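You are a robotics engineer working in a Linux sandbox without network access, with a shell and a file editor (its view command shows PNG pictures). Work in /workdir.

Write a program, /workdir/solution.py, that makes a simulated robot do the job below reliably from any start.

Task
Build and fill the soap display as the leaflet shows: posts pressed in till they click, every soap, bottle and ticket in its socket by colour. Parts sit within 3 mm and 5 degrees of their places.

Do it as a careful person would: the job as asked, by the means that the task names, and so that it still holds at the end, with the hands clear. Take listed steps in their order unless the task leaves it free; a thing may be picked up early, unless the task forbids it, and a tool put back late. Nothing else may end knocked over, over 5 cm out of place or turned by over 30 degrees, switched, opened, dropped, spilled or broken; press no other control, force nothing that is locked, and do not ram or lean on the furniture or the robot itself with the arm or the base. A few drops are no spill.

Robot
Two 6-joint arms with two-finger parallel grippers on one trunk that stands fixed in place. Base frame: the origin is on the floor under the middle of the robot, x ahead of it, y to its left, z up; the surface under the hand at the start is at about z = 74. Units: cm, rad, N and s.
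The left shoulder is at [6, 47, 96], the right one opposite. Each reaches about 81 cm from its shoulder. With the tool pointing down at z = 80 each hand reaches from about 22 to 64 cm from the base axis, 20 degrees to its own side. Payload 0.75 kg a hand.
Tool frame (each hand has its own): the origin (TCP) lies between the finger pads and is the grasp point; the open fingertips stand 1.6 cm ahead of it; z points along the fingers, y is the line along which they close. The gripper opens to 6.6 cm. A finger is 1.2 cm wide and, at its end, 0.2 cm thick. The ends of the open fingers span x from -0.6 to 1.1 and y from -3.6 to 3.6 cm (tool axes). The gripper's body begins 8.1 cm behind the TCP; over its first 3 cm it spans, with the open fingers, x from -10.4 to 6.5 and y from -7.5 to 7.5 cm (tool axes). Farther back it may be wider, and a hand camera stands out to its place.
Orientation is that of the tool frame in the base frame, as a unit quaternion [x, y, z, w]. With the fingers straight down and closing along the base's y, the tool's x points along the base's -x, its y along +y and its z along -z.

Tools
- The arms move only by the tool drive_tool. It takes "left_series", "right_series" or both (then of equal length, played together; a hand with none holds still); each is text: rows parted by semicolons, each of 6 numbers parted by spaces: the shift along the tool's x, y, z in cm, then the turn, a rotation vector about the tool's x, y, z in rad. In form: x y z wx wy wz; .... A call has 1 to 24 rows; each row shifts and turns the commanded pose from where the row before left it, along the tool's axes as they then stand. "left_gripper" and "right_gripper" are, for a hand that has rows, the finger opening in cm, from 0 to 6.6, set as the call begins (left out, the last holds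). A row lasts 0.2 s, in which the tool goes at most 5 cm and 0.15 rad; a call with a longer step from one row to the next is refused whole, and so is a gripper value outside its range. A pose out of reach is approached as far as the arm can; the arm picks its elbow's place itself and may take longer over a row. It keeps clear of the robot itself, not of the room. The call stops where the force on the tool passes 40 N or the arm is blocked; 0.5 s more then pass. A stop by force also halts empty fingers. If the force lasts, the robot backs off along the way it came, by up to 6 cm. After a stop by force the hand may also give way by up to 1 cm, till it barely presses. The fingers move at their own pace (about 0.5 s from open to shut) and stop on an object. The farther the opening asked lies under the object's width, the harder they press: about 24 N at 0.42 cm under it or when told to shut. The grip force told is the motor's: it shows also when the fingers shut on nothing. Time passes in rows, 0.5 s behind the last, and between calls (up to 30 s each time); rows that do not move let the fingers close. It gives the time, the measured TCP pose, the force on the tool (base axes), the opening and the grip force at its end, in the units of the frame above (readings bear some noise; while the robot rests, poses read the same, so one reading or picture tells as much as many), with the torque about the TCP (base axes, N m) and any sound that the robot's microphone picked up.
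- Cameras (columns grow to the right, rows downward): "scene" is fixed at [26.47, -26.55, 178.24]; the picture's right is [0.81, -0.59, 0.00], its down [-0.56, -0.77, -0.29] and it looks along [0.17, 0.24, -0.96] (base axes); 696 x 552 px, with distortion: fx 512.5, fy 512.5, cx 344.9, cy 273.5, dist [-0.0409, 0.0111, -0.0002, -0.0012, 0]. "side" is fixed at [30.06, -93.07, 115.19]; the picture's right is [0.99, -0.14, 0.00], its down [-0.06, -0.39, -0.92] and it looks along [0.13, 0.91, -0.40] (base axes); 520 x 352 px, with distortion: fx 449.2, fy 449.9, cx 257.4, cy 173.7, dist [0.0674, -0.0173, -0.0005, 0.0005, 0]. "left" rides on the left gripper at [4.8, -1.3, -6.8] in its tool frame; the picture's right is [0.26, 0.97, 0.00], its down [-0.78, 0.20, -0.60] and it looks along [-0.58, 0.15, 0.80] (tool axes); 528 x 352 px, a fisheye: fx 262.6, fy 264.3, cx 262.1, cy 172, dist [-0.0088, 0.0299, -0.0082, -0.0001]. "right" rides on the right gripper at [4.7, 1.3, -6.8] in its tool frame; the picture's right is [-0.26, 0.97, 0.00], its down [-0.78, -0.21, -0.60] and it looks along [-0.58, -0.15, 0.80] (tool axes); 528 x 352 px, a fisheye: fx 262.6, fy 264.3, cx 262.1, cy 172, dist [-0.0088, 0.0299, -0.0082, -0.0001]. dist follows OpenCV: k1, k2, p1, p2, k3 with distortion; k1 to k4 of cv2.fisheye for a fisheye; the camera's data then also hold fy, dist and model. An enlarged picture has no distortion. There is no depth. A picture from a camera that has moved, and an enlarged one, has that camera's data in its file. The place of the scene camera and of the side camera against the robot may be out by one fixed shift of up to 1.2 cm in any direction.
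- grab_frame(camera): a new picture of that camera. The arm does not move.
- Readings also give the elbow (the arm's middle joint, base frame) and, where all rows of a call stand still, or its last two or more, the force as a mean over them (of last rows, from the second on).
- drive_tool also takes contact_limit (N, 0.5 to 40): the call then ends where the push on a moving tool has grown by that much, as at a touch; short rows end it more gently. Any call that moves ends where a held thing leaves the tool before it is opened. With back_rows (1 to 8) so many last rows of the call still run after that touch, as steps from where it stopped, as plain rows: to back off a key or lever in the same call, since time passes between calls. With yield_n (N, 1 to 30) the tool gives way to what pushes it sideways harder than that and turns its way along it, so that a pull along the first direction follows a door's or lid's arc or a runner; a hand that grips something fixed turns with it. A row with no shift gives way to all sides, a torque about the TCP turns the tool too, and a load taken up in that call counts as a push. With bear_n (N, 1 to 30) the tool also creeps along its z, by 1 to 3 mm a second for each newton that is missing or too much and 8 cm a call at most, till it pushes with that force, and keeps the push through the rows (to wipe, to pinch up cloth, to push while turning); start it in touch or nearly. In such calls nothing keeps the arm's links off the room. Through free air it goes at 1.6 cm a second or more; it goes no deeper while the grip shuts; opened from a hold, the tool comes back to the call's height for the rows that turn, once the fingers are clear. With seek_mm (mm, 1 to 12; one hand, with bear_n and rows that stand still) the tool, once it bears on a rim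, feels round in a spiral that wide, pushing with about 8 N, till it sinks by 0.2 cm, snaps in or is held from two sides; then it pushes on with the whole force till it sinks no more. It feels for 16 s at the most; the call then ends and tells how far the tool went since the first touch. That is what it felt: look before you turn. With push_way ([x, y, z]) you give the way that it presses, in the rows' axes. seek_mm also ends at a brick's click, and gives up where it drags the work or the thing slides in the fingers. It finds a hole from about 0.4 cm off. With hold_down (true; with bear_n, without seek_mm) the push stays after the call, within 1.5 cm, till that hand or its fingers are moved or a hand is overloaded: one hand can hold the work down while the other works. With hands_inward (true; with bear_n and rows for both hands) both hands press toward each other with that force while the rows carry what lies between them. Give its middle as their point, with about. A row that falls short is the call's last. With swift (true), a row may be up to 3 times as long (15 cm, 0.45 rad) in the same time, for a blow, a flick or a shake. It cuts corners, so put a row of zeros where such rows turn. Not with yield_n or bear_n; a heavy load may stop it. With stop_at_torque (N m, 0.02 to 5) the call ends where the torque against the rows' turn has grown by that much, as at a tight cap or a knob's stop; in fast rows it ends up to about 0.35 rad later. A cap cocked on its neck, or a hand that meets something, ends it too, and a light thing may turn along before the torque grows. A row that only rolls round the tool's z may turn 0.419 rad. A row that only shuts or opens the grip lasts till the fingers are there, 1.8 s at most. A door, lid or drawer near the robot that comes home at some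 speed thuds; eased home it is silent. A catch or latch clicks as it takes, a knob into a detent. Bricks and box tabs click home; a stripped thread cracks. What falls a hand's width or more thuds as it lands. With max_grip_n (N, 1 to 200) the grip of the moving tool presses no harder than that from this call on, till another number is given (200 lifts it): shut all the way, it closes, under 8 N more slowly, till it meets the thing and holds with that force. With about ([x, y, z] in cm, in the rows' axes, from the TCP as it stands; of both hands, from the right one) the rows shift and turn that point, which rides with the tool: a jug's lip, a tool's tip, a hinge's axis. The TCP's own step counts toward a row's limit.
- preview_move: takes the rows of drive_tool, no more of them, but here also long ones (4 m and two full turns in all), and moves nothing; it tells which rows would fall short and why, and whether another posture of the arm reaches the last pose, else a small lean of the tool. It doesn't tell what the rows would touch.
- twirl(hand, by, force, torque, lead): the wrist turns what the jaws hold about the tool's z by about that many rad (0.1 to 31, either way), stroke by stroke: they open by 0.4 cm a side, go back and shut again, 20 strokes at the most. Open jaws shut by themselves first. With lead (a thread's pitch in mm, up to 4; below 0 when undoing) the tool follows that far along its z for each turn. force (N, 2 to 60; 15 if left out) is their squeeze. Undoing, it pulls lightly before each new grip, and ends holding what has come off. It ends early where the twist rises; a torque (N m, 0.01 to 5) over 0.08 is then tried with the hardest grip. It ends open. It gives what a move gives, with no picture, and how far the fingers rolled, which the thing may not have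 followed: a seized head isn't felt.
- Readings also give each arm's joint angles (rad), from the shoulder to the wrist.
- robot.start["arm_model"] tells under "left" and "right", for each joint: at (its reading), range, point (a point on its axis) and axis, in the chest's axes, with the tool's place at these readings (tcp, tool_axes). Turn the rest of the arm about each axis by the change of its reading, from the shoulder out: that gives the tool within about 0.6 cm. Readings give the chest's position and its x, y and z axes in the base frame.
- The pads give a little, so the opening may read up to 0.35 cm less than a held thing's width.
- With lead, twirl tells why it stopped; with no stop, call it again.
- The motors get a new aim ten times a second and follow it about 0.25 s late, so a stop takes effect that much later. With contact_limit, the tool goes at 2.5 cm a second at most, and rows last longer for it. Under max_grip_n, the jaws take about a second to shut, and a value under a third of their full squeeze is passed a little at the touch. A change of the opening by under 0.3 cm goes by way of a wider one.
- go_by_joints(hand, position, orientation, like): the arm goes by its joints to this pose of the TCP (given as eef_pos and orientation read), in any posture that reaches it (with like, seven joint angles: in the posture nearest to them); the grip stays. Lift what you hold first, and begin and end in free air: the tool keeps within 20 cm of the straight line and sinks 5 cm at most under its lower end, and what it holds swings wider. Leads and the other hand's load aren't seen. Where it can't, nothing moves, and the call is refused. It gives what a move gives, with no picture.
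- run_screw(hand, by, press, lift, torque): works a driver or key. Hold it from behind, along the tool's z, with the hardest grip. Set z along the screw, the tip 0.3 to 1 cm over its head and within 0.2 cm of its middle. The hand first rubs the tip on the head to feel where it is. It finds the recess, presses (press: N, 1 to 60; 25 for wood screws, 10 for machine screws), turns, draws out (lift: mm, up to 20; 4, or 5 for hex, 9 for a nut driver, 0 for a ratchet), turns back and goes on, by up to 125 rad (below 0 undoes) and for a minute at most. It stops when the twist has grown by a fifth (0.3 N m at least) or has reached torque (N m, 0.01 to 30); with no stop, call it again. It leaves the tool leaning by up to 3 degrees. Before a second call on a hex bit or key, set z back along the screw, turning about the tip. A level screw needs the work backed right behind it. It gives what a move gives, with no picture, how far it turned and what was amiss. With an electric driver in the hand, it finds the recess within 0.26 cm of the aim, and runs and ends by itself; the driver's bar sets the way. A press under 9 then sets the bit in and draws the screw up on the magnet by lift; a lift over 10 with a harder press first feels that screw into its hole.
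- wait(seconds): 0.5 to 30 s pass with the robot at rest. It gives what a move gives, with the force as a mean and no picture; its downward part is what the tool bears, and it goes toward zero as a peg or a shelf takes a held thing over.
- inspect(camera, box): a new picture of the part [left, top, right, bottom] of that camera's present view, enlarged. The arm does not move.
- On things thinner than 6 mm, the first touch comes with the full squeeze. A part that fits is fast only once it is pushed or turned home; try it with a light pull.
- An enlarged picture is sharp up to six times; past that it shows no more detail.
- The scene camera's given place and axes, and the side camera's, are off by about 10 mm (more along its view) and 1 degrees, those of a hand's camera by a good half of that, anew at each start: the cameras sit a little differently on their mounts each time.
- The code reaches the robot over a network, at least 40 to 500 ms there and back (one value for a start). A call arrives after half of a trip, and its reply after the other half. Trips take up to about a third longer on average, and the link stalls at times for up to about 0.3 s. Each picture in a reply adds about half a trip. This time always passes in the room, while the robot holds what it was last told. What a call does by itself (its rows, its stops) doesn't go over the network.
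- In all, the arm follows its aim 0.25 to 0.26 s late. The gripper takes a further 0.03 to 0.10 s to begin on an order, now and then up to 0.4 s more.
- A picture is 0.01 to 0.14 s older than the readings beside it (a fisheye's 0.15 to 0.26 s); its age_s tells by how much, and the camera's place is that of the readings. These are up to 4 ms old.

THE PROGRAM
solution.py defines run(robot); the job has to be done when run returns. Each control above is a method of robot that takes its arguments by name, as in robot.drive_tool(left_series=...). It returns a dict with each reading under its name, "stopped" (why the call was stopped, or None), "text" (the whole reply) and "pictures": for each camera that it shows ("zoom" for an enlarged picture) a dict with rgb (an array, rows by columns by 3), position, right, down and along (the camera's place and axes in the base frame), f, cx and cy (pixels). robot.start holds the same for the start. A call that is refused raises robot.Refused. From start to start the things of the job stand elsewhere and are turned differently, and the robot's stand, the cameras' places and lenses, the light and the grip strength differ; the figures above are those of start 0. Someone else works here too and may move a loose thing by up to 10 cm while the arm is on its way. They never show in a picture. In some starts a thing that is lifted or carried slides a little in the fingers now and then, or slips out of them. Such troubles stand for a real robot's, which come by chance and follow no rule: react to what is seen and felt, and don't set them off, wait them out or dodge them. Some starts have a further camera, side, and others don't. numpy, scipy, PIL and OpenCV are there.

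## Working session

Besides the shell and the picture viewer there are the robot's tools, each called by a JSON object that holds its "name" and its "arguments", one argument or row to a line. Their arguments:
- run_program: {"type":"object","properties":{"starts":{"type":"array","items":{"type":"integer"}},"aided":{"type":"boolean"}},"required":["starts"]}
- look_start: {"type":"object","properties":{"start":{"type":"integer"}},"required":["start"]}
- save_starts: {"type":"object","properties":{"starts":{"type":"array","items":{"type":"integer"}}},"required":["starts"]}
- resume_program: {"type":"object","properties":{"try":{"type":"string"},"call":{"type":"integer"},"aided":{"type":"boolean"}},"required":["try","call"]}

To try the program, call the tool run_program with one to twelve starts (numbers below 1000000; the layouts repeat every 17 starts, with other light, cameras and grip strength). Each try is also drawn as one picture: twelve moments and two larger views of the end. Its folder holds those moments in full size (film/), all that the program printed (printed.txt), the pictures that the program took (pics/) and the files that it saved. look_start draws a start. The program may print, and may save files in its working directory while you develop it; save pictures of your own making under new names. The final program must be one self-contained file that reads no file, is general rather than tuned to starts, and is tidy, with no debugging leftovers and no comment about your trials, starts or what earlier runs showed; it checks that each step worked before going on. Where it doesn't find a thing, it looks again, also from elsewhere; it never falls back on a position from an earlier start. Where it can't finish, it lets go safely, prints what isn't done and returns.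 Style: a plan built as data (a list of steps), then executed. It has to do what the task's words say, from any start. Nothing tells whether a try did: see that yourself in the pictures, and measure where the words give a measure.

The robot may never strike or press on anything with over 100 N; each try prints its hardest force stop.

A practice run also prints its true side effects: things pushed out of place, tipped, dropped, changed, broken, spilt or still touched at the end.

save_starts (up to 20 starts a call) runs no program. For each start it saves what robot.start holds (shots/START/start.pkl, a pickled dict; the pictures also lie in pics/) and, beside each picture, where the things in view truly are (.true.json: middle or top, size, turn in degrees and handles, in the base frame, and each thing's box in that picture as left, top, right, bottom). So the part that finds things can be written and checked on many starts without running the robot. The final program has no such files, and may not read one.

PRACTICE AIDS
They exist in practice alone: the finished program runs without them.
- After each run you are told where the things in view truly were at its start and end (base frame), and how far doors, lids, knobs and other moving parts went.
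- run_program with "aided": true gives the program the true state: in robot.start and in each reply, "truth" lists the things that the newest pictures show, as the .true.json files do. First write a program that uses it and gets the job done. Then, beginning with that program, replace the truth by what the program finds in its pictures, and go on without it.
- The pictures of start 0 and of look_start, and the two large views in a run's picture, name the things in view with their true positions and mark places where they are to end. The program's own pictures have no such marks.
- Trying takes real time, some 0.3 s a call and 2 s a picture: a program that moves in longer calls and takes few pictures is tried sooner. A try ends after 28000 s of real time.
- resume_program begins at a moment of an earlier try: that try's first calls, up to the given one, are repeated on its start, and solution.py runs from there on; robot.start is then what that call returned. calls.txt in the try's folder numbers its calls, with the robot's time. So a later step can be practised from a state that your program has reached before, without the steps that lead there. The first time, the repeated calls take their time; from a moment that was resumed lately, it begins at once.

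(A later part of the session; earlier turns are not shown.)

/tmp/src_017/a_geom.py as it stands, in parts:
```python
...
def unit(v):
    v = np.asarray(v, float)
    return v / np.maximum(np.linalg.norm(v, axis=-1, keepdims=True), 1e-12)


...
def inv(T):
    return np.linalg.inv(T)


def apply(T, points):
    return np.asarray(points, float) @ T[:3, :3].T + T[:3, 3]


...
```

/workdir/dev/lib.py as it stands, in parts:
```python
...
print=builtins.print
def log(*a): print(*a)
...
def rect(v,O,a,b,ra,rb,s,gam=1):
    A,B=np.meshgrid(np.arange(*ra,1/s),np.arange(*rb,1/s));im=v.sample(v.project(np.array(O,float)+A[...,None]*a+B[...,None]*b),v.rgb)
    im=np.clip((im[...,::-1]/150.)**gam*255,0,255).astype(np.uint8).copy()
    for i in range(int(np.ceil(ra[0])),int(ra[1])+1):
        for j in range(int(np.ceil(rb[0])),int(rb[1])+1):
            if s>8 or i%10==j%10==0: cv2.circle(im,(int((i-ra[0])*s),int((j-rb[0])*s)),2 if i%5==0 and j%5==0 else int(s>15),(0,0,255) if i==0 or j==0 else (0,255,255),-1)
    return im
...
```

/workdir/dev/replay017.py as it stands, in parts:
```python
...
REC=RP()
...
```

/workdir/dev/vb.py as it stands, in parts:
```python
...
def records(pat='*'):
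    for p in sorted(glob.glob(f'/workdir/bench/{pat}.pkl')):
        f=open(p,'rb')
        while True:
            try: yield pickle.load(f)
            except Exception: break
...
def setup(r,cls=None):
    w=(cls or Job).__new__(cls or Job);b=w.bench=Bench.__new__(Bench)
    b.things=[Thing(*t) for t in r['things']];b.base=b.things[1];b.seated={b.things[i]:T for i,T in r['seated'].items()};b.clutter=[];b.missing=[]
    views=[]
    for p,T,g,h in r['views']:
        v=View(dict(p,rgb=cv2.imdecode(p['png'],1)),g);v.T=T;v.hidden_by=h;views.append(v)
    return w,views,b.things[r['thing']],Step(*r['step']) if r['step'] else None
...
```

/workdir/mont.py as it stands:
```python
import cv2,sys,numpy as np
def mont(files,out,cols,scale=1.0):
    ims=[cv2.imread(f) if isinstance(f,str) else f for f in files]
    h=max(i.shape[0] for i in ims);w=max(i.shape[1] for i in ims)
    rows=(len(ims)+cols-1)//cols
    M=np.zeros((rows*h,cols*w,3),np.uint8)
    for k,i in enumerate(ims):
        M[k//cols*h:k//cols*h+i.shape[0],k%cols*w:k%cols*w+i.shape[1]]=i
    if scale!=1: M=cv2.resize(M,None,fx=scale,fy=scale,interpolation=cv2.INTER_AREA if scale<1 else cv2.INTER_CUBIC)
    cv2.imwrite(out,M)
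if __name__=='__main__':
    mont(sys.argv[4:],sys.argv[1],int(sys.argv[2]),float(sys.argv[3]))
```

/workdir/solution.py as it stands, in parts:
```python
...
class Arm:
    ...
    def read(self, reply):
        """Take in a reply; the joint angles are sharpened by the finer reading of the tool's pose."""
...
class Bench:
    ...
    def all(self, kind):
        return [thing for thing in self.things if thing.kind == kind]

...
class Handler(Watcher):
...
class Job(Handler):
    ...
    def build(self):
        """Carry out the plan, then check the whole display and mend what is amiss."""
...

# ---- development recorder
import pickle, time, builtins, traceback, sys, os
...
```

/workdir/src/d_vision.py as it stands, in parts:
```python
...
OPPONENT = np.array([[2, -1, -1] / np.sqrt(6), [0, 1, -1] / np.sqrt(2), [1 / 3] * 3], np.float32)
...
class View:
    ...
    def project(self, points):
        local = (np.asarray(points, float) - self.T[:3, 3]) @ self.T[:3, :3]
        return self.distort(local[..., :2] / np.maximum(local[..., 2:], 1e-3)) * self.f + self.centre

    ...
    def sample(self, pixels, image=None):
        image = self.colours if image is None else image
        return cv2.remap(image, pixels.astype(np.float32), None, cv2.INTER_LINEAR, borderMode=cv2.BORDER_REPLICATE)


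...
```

```bash
cd /workdir && d=runs/019_start187/fit; e=runs/019_start196/fit; ls $e | grep _m_0 | head -3; python3 mont.py v/a.png 3 1 $d/0107_m_*.jpg $d/0149_m_*.jpg; cat dev/replay017.py dev/vb.py dev/vrun.py dev/vshow.py; ls -la bench | head -5; df -h /workdir | tail -1
```

```text
0115_m_0.jpg
0125_m_0.jpg
0138_m_0.jpg
import glob,pickle,sys,os,json
for _f in sorted(glob.glob('/tmp/src_017/*.py')): exec(compile(open(_f).read(),_f,'exec'))
exec(compile(open('/workdir/dev/rec.py').read(),'rec','exec'))
run=sys.argv[1]
class End(BaseException): pass
class RP:
    class Refused(Exception): pass
    def __init__(s):
        s.f=open(f'/workdir/runs/{run}/calls.pkl','rb');s.n=-1;s.t=0;s.truth=None;s.seen=[];s.peek();s.start=s.next()
    def peek(s):
        try: s.nx=pickle.load(s.f)
        except Exception: s.nx=None
    def next(s,dec=True):
        name,k,r=s.nx;s.peek();s.n+=1;r=dict(r)
        if r.get('pictures') and dec:
            r['pictures']={c:dict(p,png=p['rgb'],n=s.n,cam=k.get('camera'),rgb=cv2.imdecode(p['rgb'],1)) for c,p in r['pictures'].items()}
            s.seen=s.seen+list(r.get('truth') or [])
        elif name not in('grab_frame','inspect'): s.seen=[]
        return r
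    def __getattr__(s,name):
        def call(**k):
            if s.nx is None: raise End()
            if s.nx[0]!=name:
                if name=='go_by_joints': raise s.Refused()
                builtins.print(run,'DIVERGED',s.n,name,s.nx[0]);raise End()
            return s.next()
        return call
REC=RP()
def log(*a):pass
def snap(*a):pass
def save(*a):pass
n,d=_U(open(f'/workdir/runs/{run}/state_cal.pkl','rb')).load();w=Job.__new__(Job);w.__dict__.update(d)
while REC.n<n: REC.next(False)
_vi=View.__init__
def vi(s,p,grey=None):
    _vi(s,p,grey);s.pic={k:v for k,v in p.items() if k!='rgb'}
View.__init__=vi
out=open(f'/workdir/bench/{run}.pkl','wb')
def wrap_(cls,name):
    fn=getattr(cls,name)
    def f(self,views,thing,cov,*a):
        b=w.bench
        if isinstance(views[0],Overview): return fn(self,views,thing,cov,*a)
        caller=sys._getframe(1).f_code.co_name
        rec=dict(run=run,n=REC.n,fn=name,caller=caller,views=[(v.pic,v.T,v.grey,v.hidden_by) for v in views],things=[(t.kind,t.paint,t.T) for t in b.things],
            seated={b.things.index(t):T for t,T in b.seated.items()},thing=b.things.index(thing),cov=cov,step=tuple(a[0]) if a else None,truth=REC.seen,
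            arms=[(x.tool(),x.held is thing,x.in_hand,x.opening,x.q) for x in w.arms],grasp=GR.get('g'))
        r=fn(self,views,thing,cov,*a)
        rec['result']=tuple(r) if name=='measure' else (thing.T,None,r)
        if caller!='find': pickle.dump(rec,out);out.flush()
        return r
    setattr(cls,name,f)
wrap_(Watcher,'measure');wrap_(Bench,'locate')
GR={}
_rf=Handler.reach_for
def rf(self,arm,thing,hold,q,width):
    _rf(self,arm,thing,hold,q,width);GR['g']=(REC.n,arm.tool(),thing.T,hold,width,arm.opening)
Handler.reach_for=rf
try: w.build()
except End: pass
builtins.print(run,'end',REC.n,'%.0f s'%(time.time()-_t0))
# vision benchmark helpers (exec after lib.py)
NAMES={'support':'shelf support','shelf':'bottle shelf','header':'header board','soap':'%s soap box','ticket':'%s price ticket','bottle':'%s hand wash bottle','base':'display base','post':'post'}
def records(pat='*'):
    for p in sorted(glob.glob(f'/workdir/bench/{pat}.pkl')):
        f=open(p,'rb')
        while True:
            try: yield pickle.load(f)
            except Exception: break
def centre(kind,T):
    c=Thing(kind,None).corners(np.eye(4));return apply(T,(c.max(0)+c.min(0))/2)
def truth_of(r,i):
    kind,paint,T=r['things'][i];name=NAMES[kind].replace('%s',paint or '')
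    c=[t for t in r['truth'] if t['name']==name or kind=='post' and 'post' in t['name']];c=[t for t in c if norm(t['centre']-centre(kind,T))<4.5]
    return min(c[::-1],key=lambda t:round(norm(t['centre']-centre(kind,T)))) if c else None
def true_rel(r):
    """true centre in the base's frame, yaw rel. base, tilt"""
    t,b=truth_of(r,r['thing']),truth_of(r,1)
    if not t or not b: return None
    B=pose(np.array(b['centre'])+1.1*EZ,about_z(np.radians(b['yaw'])))
    pts=[(np.zeros(2),B[:2,3])]
    for i,T in r['seated'].items():
        s=truth_of(r,i)
        if s and i!=r['thing'] and r['things'][i][0] in('support','soap','ticket','shelf'):
            c=centre(r['things'][i][0],T)
            if norm(apply(B,c)-s['centre'])<.35: pts.append((c[:2],np.array(s['centre'][:2])))
    if len(pts)>1:
        a,c=map(np.array,zip(*pts));y0=np.radians(b['yaw'])
        x=least_squares(lambda x:np.r_[(a@about_z(x[2])[:2,:2].T+x[:2]-c).ravel()/.04,(x[2]-y0)/.005],[*B[:2,3],y0]).x
        B=pose([*x[:2],B[2,3]],about_z(x[2]))
    return apply(inv(B),t['centre']),np.radians(t['yaw'])-heading(B[:3,0]),np.radians(t['tilt'])
def error(r,T,seat):
    tr=true_rel(r)
    if tr is None: return None
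    kind=r['things'][r['thing']][0];rel=pose(r['step'][2])@inv(seat)@T
    return np.r_[centre(kind,rel)-tr[0],math.acos(min(1,abs(rel[2,2])))-tr[2],0 if kind=='bottle' else wrap(heading(rel[:3,0])-tr[1],math.pi)]
def setup(r,cls=None):
    w=(cls or Job).__new__(cls or Job);b=w.bench=Bench.__new__(Bench)
    b.things=[Thing(*t) for t in r['things']];b.base=b.things[1];b.seated={b.things[i]:T for i,T in r['seated'].items()};b.clutter=[];b.missing=[]
    views=[]
    for p,T,g,h in r['views']:
        v=View(dict(p,rgb=cv2.imdecode(p['png'],1)),g);v.T=T;v.hidden_by=h;views.append(v)
    return w,views,b.things[r['thing']],Step(*r['step']) if r['step'] else None
def report(rows):
    for key in sorted({k for k,*_ in rows}):
        E=np.abs([e for k,e,*_ in rows if k==key and e is not None]);S=[s for k,e,s,*_ in rows if k==key]
        if len(E): print('%-22s n=%3d'%(key,len(E)),'med',np.median(E,0).round(2),'p90',np.percentile(E,90,0).round(2),'bad',int(np.sum((E[:,:2].max(1)>.2)|(E[:,2]>.25)|(E[:,3]>.05))),'share',np.percentile(S,[0,3,10,50]).round(2))
        else: print('%-22s'%key,len(S),'share',np.percentile(S,[0,3,10,50]).round(2))
# python3 dev/vrun.py 'dict(...)' kinds [maxk] : rerun gauges on the benchmark
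import os;os.environ['OMP_NUM_THREADS']=os.environ['OPENBLAS_NUM_THREADS']='1'
exec(open('/workdir/dev/lib.py').read());exec(open('/workdir/dev/vb.py').read())
from multiprocessing import Pool
def log(*a): pass
class FA:
    def tool(s): return s.T
def regauge(r,arm):
    w,views,thing,step=setup(r);g=r['grasp'];a=[a for a in r['arms'] if a[1]][0]
    if getattr(arm,'g',None)!=g[0]: arm.g=g[0];arm.k=0;arm.hold=min(symmetries(thing.kind)@g[3],key=lambda h:norm(gap(inv(h),a[2])[3:]));arm.in_hand=pinched(inv(g[1])@g[2]@g[3]@inv(arm.hold),arm.hold)
    arm.T=a[0];arm.opening=a[3];w.views_of=lambda *a:views
    return w.gauge(Transfer(0,arm,thing,None,0,None,Stance(0,arm.hold,None),step))
def one(run):
    rows=[];arm=FA();arm.k=0
    for r in records(run):
        kind=r['things'][r['thing']][0]
        if r['fn']!='measure' or not(KINDS=='all' or kind in KINDS): continue
        if r['caller']=='gauge':
            arm.k+=1
            if getattr(arm,'g',None)==r['grasp'][0] and arm.k>=MAXK: continue
            s=regauge(r,arm)
        elif 'check' in sys.argv:
            w,views,thing,step=setup(r);m=w.measure;box_=[]
            w.measure=lambda *a:box_.append(m(*a)) or box_[0];w.check_seated(views,thing,step);s=box_[0]
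        else: continue
        e=error(r,s.T,s.seat);e0=error(r,*r['result'][:2])
        if e is not None: e[3]=wrap(e[3],math.pi);e0[3]=wrap(e0[3],math.pi)
        rows.append((kind+' '+r['caller'][:5],e,s.share,run[-3:],r['n'],e0,r['result'][2]))
    return rows
if __name__=='__main__':
    globals().get('PAR',{}).update(eval(sys.argv[1]));KINDS=sys.argv[2];MAXK=int(sys.argv[3]);t0=time.time()
    with Pool(2) as p: rows=sum(p.map(one,[os.path.basename(f)[:-4] for f in sorted(glob.glob('/workdir/bench/*.pkl')) if '184' not in f],1),[])
    if 'old' in sys.argv: report([(k,e0,s0) for k,e,s,_,_,e0,s0 in rows]);print()
    print(sys.argv[1],'%.0f s'%(time.time()-t0));report(rows)
    if '-v' in sys.argv:
        for k,e,s,run,n,*_ in rows:
            if e is not None and (np.abs(e[:4])>[.2,.2,.25,.05]).any(): print(run,n,k,e.round(2),round(s,2))
# python3 dev/vshow.py run:n ... -> v/a.png
import sys;A=sys.argv[1:];sys.argv=['x']
exec(open('/workdir/dev/vrun.py').read().split("if __name__")[0])
out=[]
def snap(fit,views,name):
    global LAST;LAST=(fit,views)
def log(*a): print(*[round(float(x),2) if isinstance(x,float) else x for x in a])
_F=Fit.__init__
def F(s,views,*a,**k):
    global IM;_F(s,views,*a,**k);IM=[draw(s,v) for v in views]
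Fit.__init__=F
for a in A:
    run,n=a.split(':');arm=FA();arm.k=0
    r=next(r for r in records('*'+run) if r['n']==int(n) and r['fn']=='measure')
    s=regauge(r,arm);print(error(r,s.T,s.seat))
    for i,im in enumerate(IM): cv2.imwrite(f'/tmp/vs_{n}_{i}.png',im);out.append(f'/tmp/vs_{n}_{i}.png')
os.system('cd /workdir;python3 mont.py v/a.png 3 1 '+' '.join(out))
total 1264008
drwxr-xr-x  2 agent agent      4096 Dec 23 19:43 .
drwxr-xr-x 10 agent agent      4096 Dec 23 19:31 ..
-rw-r--r--  1 agent agent 103359355 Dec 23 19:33 017_start170.pkl
-rw-r--r--  1 agent agent 168302496 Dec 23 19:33 017_start171.pkl
/dev/vda        252G   21G   62G  25% /
```

View /workdir/v/a.png

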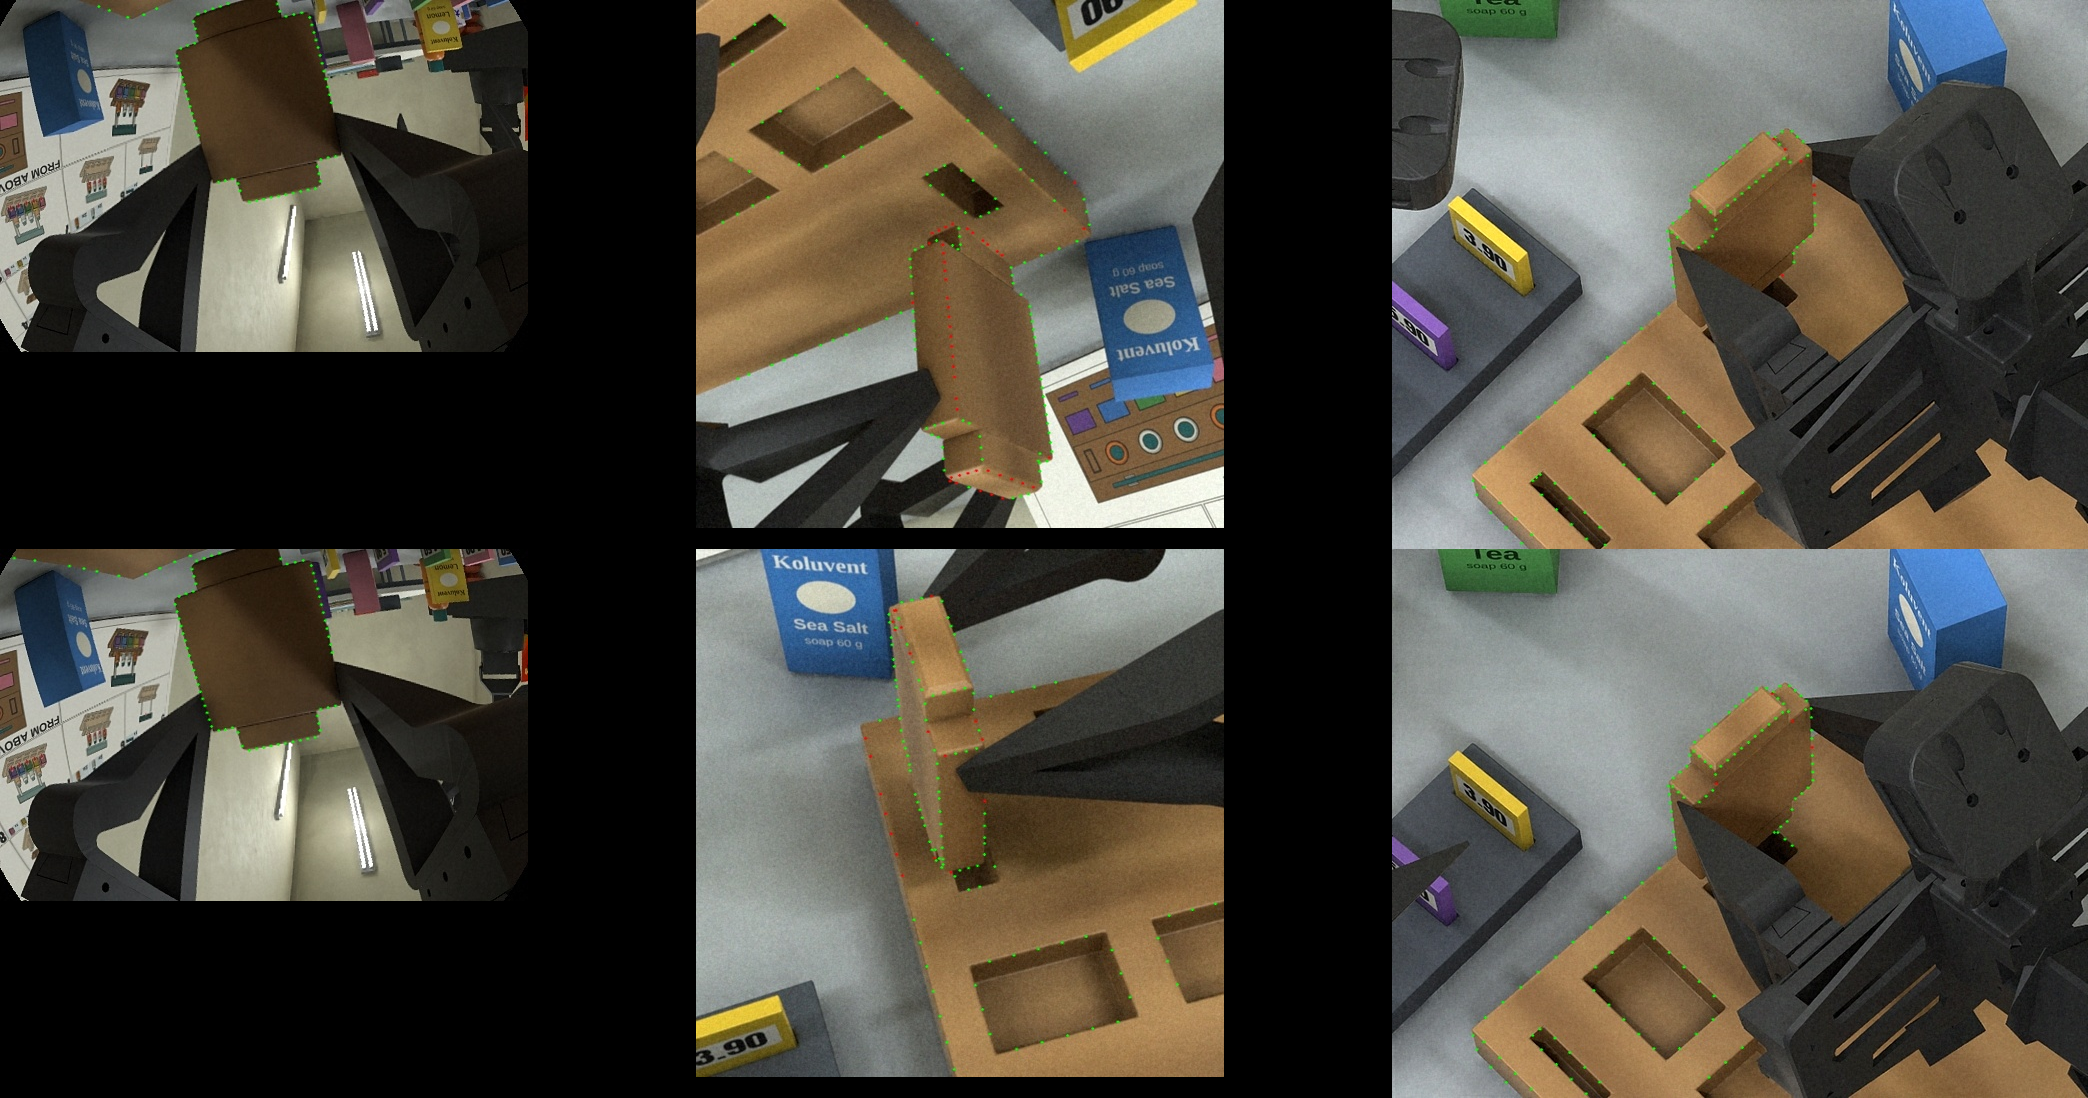

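```bash
cd /workdir && mkdir -p /tmp/src_019 && python3 - <<'E'
s=open('/workdir/solution.py').read()
open('/tmp/src_019/all.py','w').write(s[:s.index('# ---- development recorder')])
r=open('/workdir/dev/replay017.py').read().replace('src_017','src_019')
r=r.replace("step=tuple(a[0]) if a else None","step=tuple(a[0]) if a and name=='measure' else None").replace("if caller!='find'","if caller not in('find','likeliest')")
r=r.replace("try: w.build()\nexcept End: pass","""SK=[]
_sk=Handler.sink
def sk(self,arm,seat,rim,bias):
    tr=[];g=arm.glide
    def note(): tr.append((REC.n,arm.held.T,arm.force,arm.q,arm.aim))
    def gl(*a,**k): g(*a,**k);note()
    note();arm.glide=gl
    try: h=_sk(self,arm,seat,rim,bias)
    finally: del arm.glide
    f=sys._getframe(1).f_locals
    if f.get('step'): SK.append(dict(run=run,kind=arm.held.kind,step=tuple(f['step']),seat=f['seat'],aim=seat,tr=tr,h=h,attempt=f['attempt'],snap='snap' in arm.sounds,in_hand=arm.in_hand,side=arm.side,bias=bias))
    return h
Handler.sink=sk
try: w.build()
except (End,TypeError): pass
pickle.dump(SK,open(f'/workdir/bench/{run}.sink','wb'))""")
open('/workdir/dev/replay019.py','w').write(r)
E
export OMP_NUM_THREADS=1 OPENBLAS_NUM_THREADS=1; (ls runs | grep ^019 | xargs -P2 -n1 python3 dev/replay019.py > /tmp/replay.log 2>&1 &) ; dev/lr 019_start194 76 88 200 | grep -v "^ *File\|^    "; dev/tr 019_start194 76 88;  dev/tr 019_start194 70 88 base; dev/lr 019_start194 285 308 200 | grep -v "^ *File\|^    "; dev/jq 019_start194 296 308 left
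```

```text
77 bundle [.91 .94 .85 .89 .93 .92 .87 .85 .95 .87 .89 .75 .8 .88 .88 .85 .84 .84] [.708 -.471 .17 .004 .007 .001]
77 cal [.05 .01 .04 .07 .02 .06 .06 .06 .04 .09 .05 .12 .04 .02 .07 .06 .13 .02]
77 saved cal real 285 
77 rehearsed [47.423 8.881] -94.803 [] 9.836 21.923
77 rehearsed [42.443 8.437] -93.136 ['l'] 13.333 15.468
77 === slide left arm [. -6.2 -.3] [-4.98 -.444 .029]
81 sight wood base .992 [-.131 -.04 .006]
83 shut [.01 -.06 0] .0 3.92
85 PRINT Taking stock as the fingers did not close on the wood base as they should.
85 saved trouble85 real 339 
76 go_by ('r', 1, [59.54, -32.47, 133.97], [10.3, 1.8, 3.4], 6.59, '', '')
77 go_by ('r', 1, [30.1, -77.36, 108.29], [5.6, -5.7, 2.7], 6.59, '', '')
78 drive ('l', 2, [29.68, 77.24, 108.42], [-0.8, -0.9, -1.1], 5.4, '', '')
79 go_by ('l', 1, [59.31, 35.04, 100.85], [-8.9, 4.1, -1.6], 5.4, '', '')
80 go_by ('l', 1, [40.37, 10.78, 82.47], [0.5, -0.5, 2.4], 5.4, '', '')
81 grab_ left
82 drive ('l', 11, [40.37, 10.19, 76.81], [-0.6, 0.6, 0.3], 5.4, '', '')
83 drive ('l', 2, [40.38, 10.18, 76.82], [-0.7, 0.8, 0.5], 0.0, '', '')
84 drive ('l', 2, [40.34, 10.21, 76.83], [-4.2, 4.6, -0.7], 1.7, '', '')
85 drive ('l', 8, [40.27, 10.97, 82.08], [3.5, -4.0, -5.4], 1.7, '', '')
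86 go_by ('l', 1, [48.23, 41.21, 111.2], [0.3, -0.6, -4.0], 1.7, '', '')
87 go_by ('l', 1, [30.09, 77.36, 108.24], [6.6, 5.7, 3.9], 1.7, '', '')
88 grab_ scene
70 ('display base', 46.6, 9.0, 75.1, -95.0, 0)
80 ('display base', 47.1, 9.0, 75.1, -95.0, 0)
81 ('display base', 48.2, 8.9, 75.1, -94.0, 0)
82 ('display base', 52.5, 8.6, 75.1, -93.0, 0)
289 sink -.16 -.16 1.97 2| -.11 -.11 1.58 3| -.16 -.17 1.07 2| -.13 -.13 .53 2| -.17 -.22 -.04 4| .01 -.04 -.14 12| 
293 sight white post .95 [.054 -.013 -.002]
293 saved real 866 TRUTH bottle shelf [.1 . ] tilt 0
293 === carry white post (-8.0 6.6 0 left arm .557 pad [. -.3 10.5] dir [. .9 -.3]
295 look right arm 500 hidden .0 dist 34.553 [.1 .9 -.5]
300 sight white post .954 [-.108 .44 .007]
302 shut [. -.18 .05] 1.49 1.6
305 while placing: the white post has slipped out of the fingers
307 !! row 2 (row 2: the arm is stretched; short by 3.2 cm and .0 rad
307 PRINT Taking stock as the left arm fell short.
307 saved trouble307 real 892 TRUTH bottle shelf [.1 . ] tilt 0
297 drive 2 [-0.9, -0.01, 1.51, -0.0, 1.5, 0.0] [29.8, 77.2, 108.4] [1.0, 0.4, 1.0] like  
298 go_by 1 [0.6, 0.33, 1.47, -0.22, 0.64, -1.01] [55.3, 16.8, 100.7] [-8.2, 5.0, -2.1] like [0.6, 0.33, 1.45, -0.22, 0.63, -1.02] 
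299 go_by 1 [1.16, 0.71, 1.38, 0.23, 0.76, -0.57] [25.7, -5.6, 81.2] [-5.4, 10.2, 1.0] like [1.15, 0.7, 1.36, 0.24, 0.76, -0.57] 
301 drive 11 [1.16, 0.84, 1.33, 0.25, 0.67, -0.58] [26.2, -6.5, 75.9] [-1.2, 1.4, -0.5] like  
302 drive 2 [1.16, 0.84, 1.33, 0.25, 0.68, -0.58] [26.2, -6.5, 75.9] [-1.5, 4.6, -0.6] like  
303 drive 4 [1.16, 0.77, 1.32, 0.23, 0.77, -0.56] [25.9, -6.4, 79.4] [-0.3, -0.7, -4.9] like  
304 drive 1 [1.16, 0.74, 1.32, 0.22, 0.81, -0.55] [25.8, -6.2, 81.1] [2.2, -1.4, -4.6] like  
305 go_by 1 [1.13, 0.5, 0.82, 0.17, 1.55, -0.44] [25.7, -3.2, 108.0] [0.5, -1.4, -5.3] like [1.13, 0.46, 0.81, 0.17, 1.55, -0.44] 
306 drive 2 [1.13, 0.49, 0.82, 0.17, 1.55, -0.44] [25.7, -3.2, 108.5] [5.0, -11.7, 3.3] like  
307 drive 13 [1.12, 0.68, 0.24, 0.19, 1.93, -0.39] [25.7, -2.2, 114.9] [-2.6, 4.3, -1.5] like  ['row 2 (row 2: the arm is stretched; short by 3.2 cm and 0.0 rad)']
308 go_by 1 [0.03, 0.11, 0.95, 0.52, 1.79, 0.8] [45.4, 36.0, 123.1] [10.0, -0.4, 8.6] like [0.03, 0.08, 0.95, 0.53, 1.79, 0.81] 
```

```bash
cd /workdir && ls runs/019_start187/film | tail -4; d=runs/019_start187/fit; ls $d | tail -3; python3 mont.py v/a.png 3 1 $(ls $d/* | tail -3); cat /tmp/replay.log
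```

```text
08_849s.png
09_1044s.png
10_1219s.png
11_1471s.png
1172_s_0.jpg
1172_s_1.jpg
1172_s_2.jpg
```

View /workdir/v/a.png

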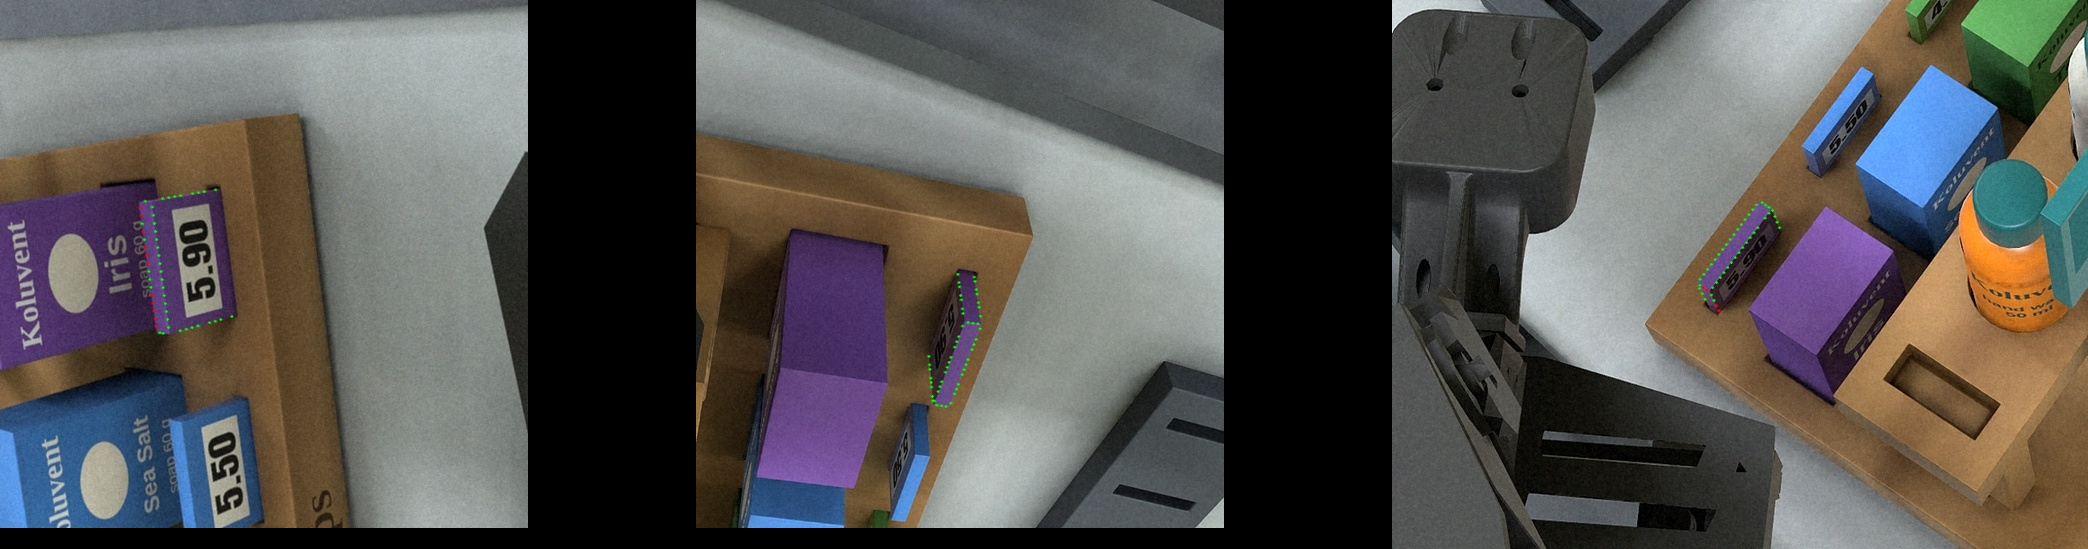

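```bash
cd /workdir && cat > /tmp/t.py <<'E'
exec(open('/workdir/dev/lib.py').read());exec(open('/workdir/dev/vb.py').read())
acc={}
for r in records('017_start17[02]'):
    kind,paint,_=r['things'][r['thing']]
    if kind not in('ticket','soap','header') or r['result'][2]<.75: continue
    T=r['result'][0]
    w,views,thing,step=setup(r);h=thing.shape.blocks[0][1]
    for v in views[:1 if kind!='header' else 3]:
        e=apply(inv(T),v.T[:3,3]);s=np.sign(e[1])
        if abs(unit(e)[1])<.4: continue
        sc={'ticket':100,'soap':60,'header':20}[kind]
        im=rect(v,apply(T,[0,s*h[1],0]),-s*T[:3,0],-T[:3,2],(-h[0]-.3,h[0]+.3),(-2*h[2]-.3,.3),sc)
        acc.setdefault((kind,s if kind=='header' else 0),[]).append(im)
print({k:len(v) for k,v in acc.items()})
mont([np.uint8(np.median(v,0)) for v in acc.values()],'v/a.png',4,1)
for k,sc,h in((('ticket',0),100,(1.65,3.4)),(('soap',0),60,(2,6.6))):
    m=np.median([i.min(2)/np.percentile(i.min(2)[40:-40,40:-40],90) for i in acc[k]],0)
    gx=np.abs(np.diff(m,axis=1))[40:-40].mean(0);gy=np.abs(np.diff(m,axis=0))[:,m.shape[1]//2-(130 if sc>70 else 10):m.shape[1]//2+(130 if sc>70 else 10)].mean(1)
    from scipy.signal import find_peaks
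    print(k,[round((p+.5)/sc-h[0]-.3,2) for p in find_peaks(gx,height=gx.max()*.4,distance=10)[0]],[round(h[1]+.3-(p+.5)/sc,2) for p in find_peaks(gy,height=gy.max()*.3,distance=8)[0]])
E
python3 /tmp/t.py | sed 's/np.float64//g'
```

```text
{('header', (-1.0)): 11, ('soap', 0): 21, ('ticket', 0): 6, ('header', (1.0)): 1}
('ticket', 0) [(-1.62), (-1.34), (-0.92), (-0.72), (-0.49), (-0.09), (0.1), (0.22), (0.49), (0.7), (0.82), (1.01), (1.4), (1.52), (1.7)] [(3.66), (2.7), (2.56), (1.77), (1.62), (1.47), (1.34), (0.99), (-0.11)]
('soap', 0) [(-2.04), (-1.03), (-0.01), (1.01), (1.99), (2.16)] [(6.69), (6.52), (6.01), (5.67), (4.89), (4.01), (3.32), (3.02), (2.02), (1.01), (-0.01)]
```

View /workdir/v/a.png

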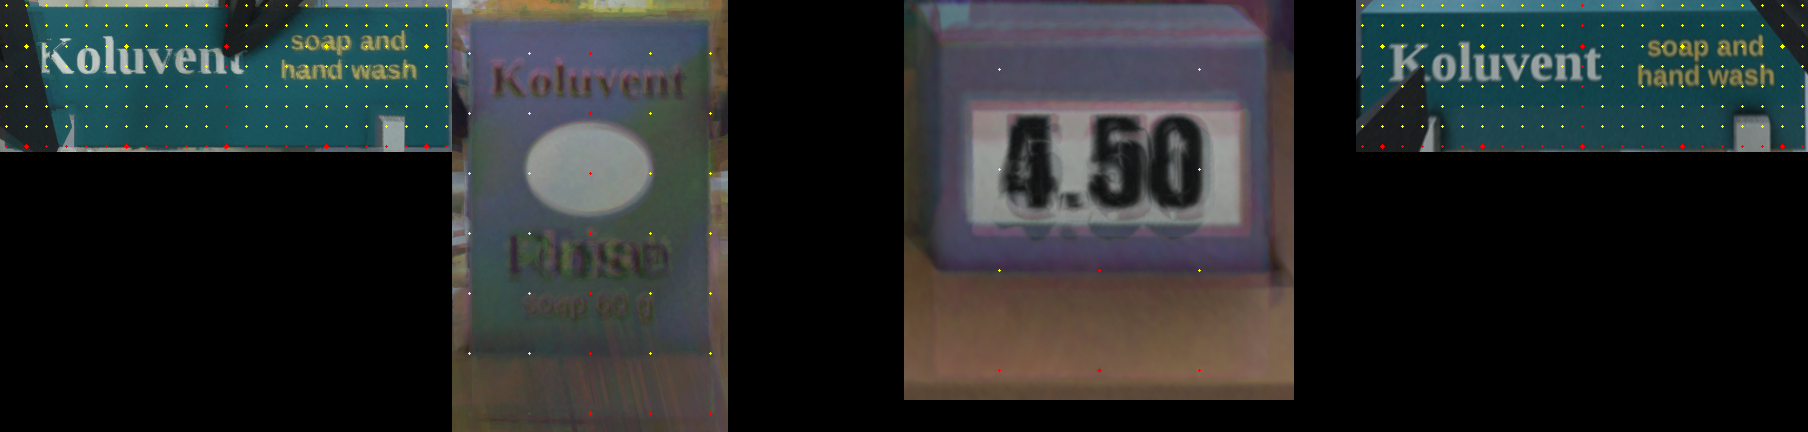

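```bash
cd /workdir && sleep 420; cat /tmp/replay.log
```

```text
019_start188 end 648 66 s
019_start187 end 1172 127 s
019_start192 end 447 72 s
019_start190 end 1238 138 s
019_start194 end 317 77 s
019_start196 end 1208 127 s
019_start198 end 662 113 s
019_start200 end 467 34 s
```

```bash
cd /workdir && cat > /tmp/t.py <<'E'
exec(open('/workdir/dev/lib.py').read());exec(open('/workdir/dev/vb.py').read())
acc={}
for r in itertools.chain(records('019_start187'),records('019_start196')):
    kind,paint,_=r['things'][r['thing']]
    if kind not in('ticket','soap') or r['result'][2]<.8 or paint in('yellow',): continue
    T=r['result'][0]
    w,views,thing,step=setup(r);h=thing.shape.blocks[0][1]
    for v in views[:1]:
        e=apply(inv(T),v.T[:3,3]);s=np.sign(e[1])
        if abs(unit(e)[1])<.5: continue
        sc={'ticket':100,'soap':60}[kind]
        A,B=np.meshgrid(np.arange(-h[0]-.3,h[0]+.3,1/sc),np.arange(2*h[2]+.3,-.3,-1/sc))
        c=v.sample(v.project(apply(T,np.dstack([-s*A,0*A+s*h[1],B]).reshape(-1,3))).reshape(*A.shape,2))
        a,b,l=np.moveaxis(np.log(c)@OPPONENT.T,-1,0)
        m=c.min(2);inn=(abs(A)<h[0]-.12)&(B>1.3)&(B<2*h[2]-.15);lo,hi=np.percentile(m[inn],[25,92 if kind=='ticket' else 95]);lo=np.median(m[inn&(B>2*h[2]-.4)])
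        M=np.uint8((m>(lo+hi)/2)&(abs(A)<h[0]-.05)&(B>1)&(B<2*h[2]-.1));n,L,st,_=cv2.connectedComponentsWithStats(M);k=1+st[1:,4].argmax();K=L==k
        print(kind,paint,r['caller'],np.round([A[K].min(),A[K].max(),B[K].min(),B[K].max()],2),round(r['result'][2],2),unit(e).round(1))
        acc.setdefault(kind,[]).append(np.uint8(np.clip(c[...,::-1]*150,0,255)))
mont(acc['ticket'][:12],'v/a.png',6,.8)
E
python3 /tmp/t.py | sort | awk 'NR%2==0 || /ticket/'
```

```text
soap purple check_seated [-1.05  1.03  3.38  4.92] 0.89 [ 0.1 -0.8  0.6]
soap purple gauge [-1.05  1.03  3.4   4.92] 0.83 [ 0.1 -0.8  0.6]
soap purple gauge [-1.07  1.03  3.35  4.87] 0.98 [ 0.1 -0.9  0.5]
soap purple sight [-1.02  1.05  3.38  4.88] 0.96 [ 0.1 -0.8  0.5]
ticket green check_seated [-1.38  1.34  1.59  2.81] 0.9 [ 0.5 -0.6  0.7]
ticket pink check_seated [-1.39  1.34  1.6   2.85] 0.87 [ 0.1 -0.8  0.7]
ticket pink check_seated [-1.4   0.07  1.59  2.83] 0.88 [ 0.1 -0.6  0.8]
ticket pink gauge [-1.39  1.36  1.51  2.78] 0.86 [ 0.1 -0.8  0.5]
ticket pink sight [-1.38  1.38  1.62  2.82] 0.93 [ 0.1 -0.6  0.8]
ticket pink sight [-1.4   1.38  1.59  2.84] 0.95 [-0.1  0.8  0.7]
ticket purple check_seated [-1.35  1.36  1.6   2.81] 0.83 [-0.2 -0.7  0.6]
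ticket purple check_seated [-1.38  1.33  1.6   2.82] 0.89 [ 0.1 -0.7  0.7]
```

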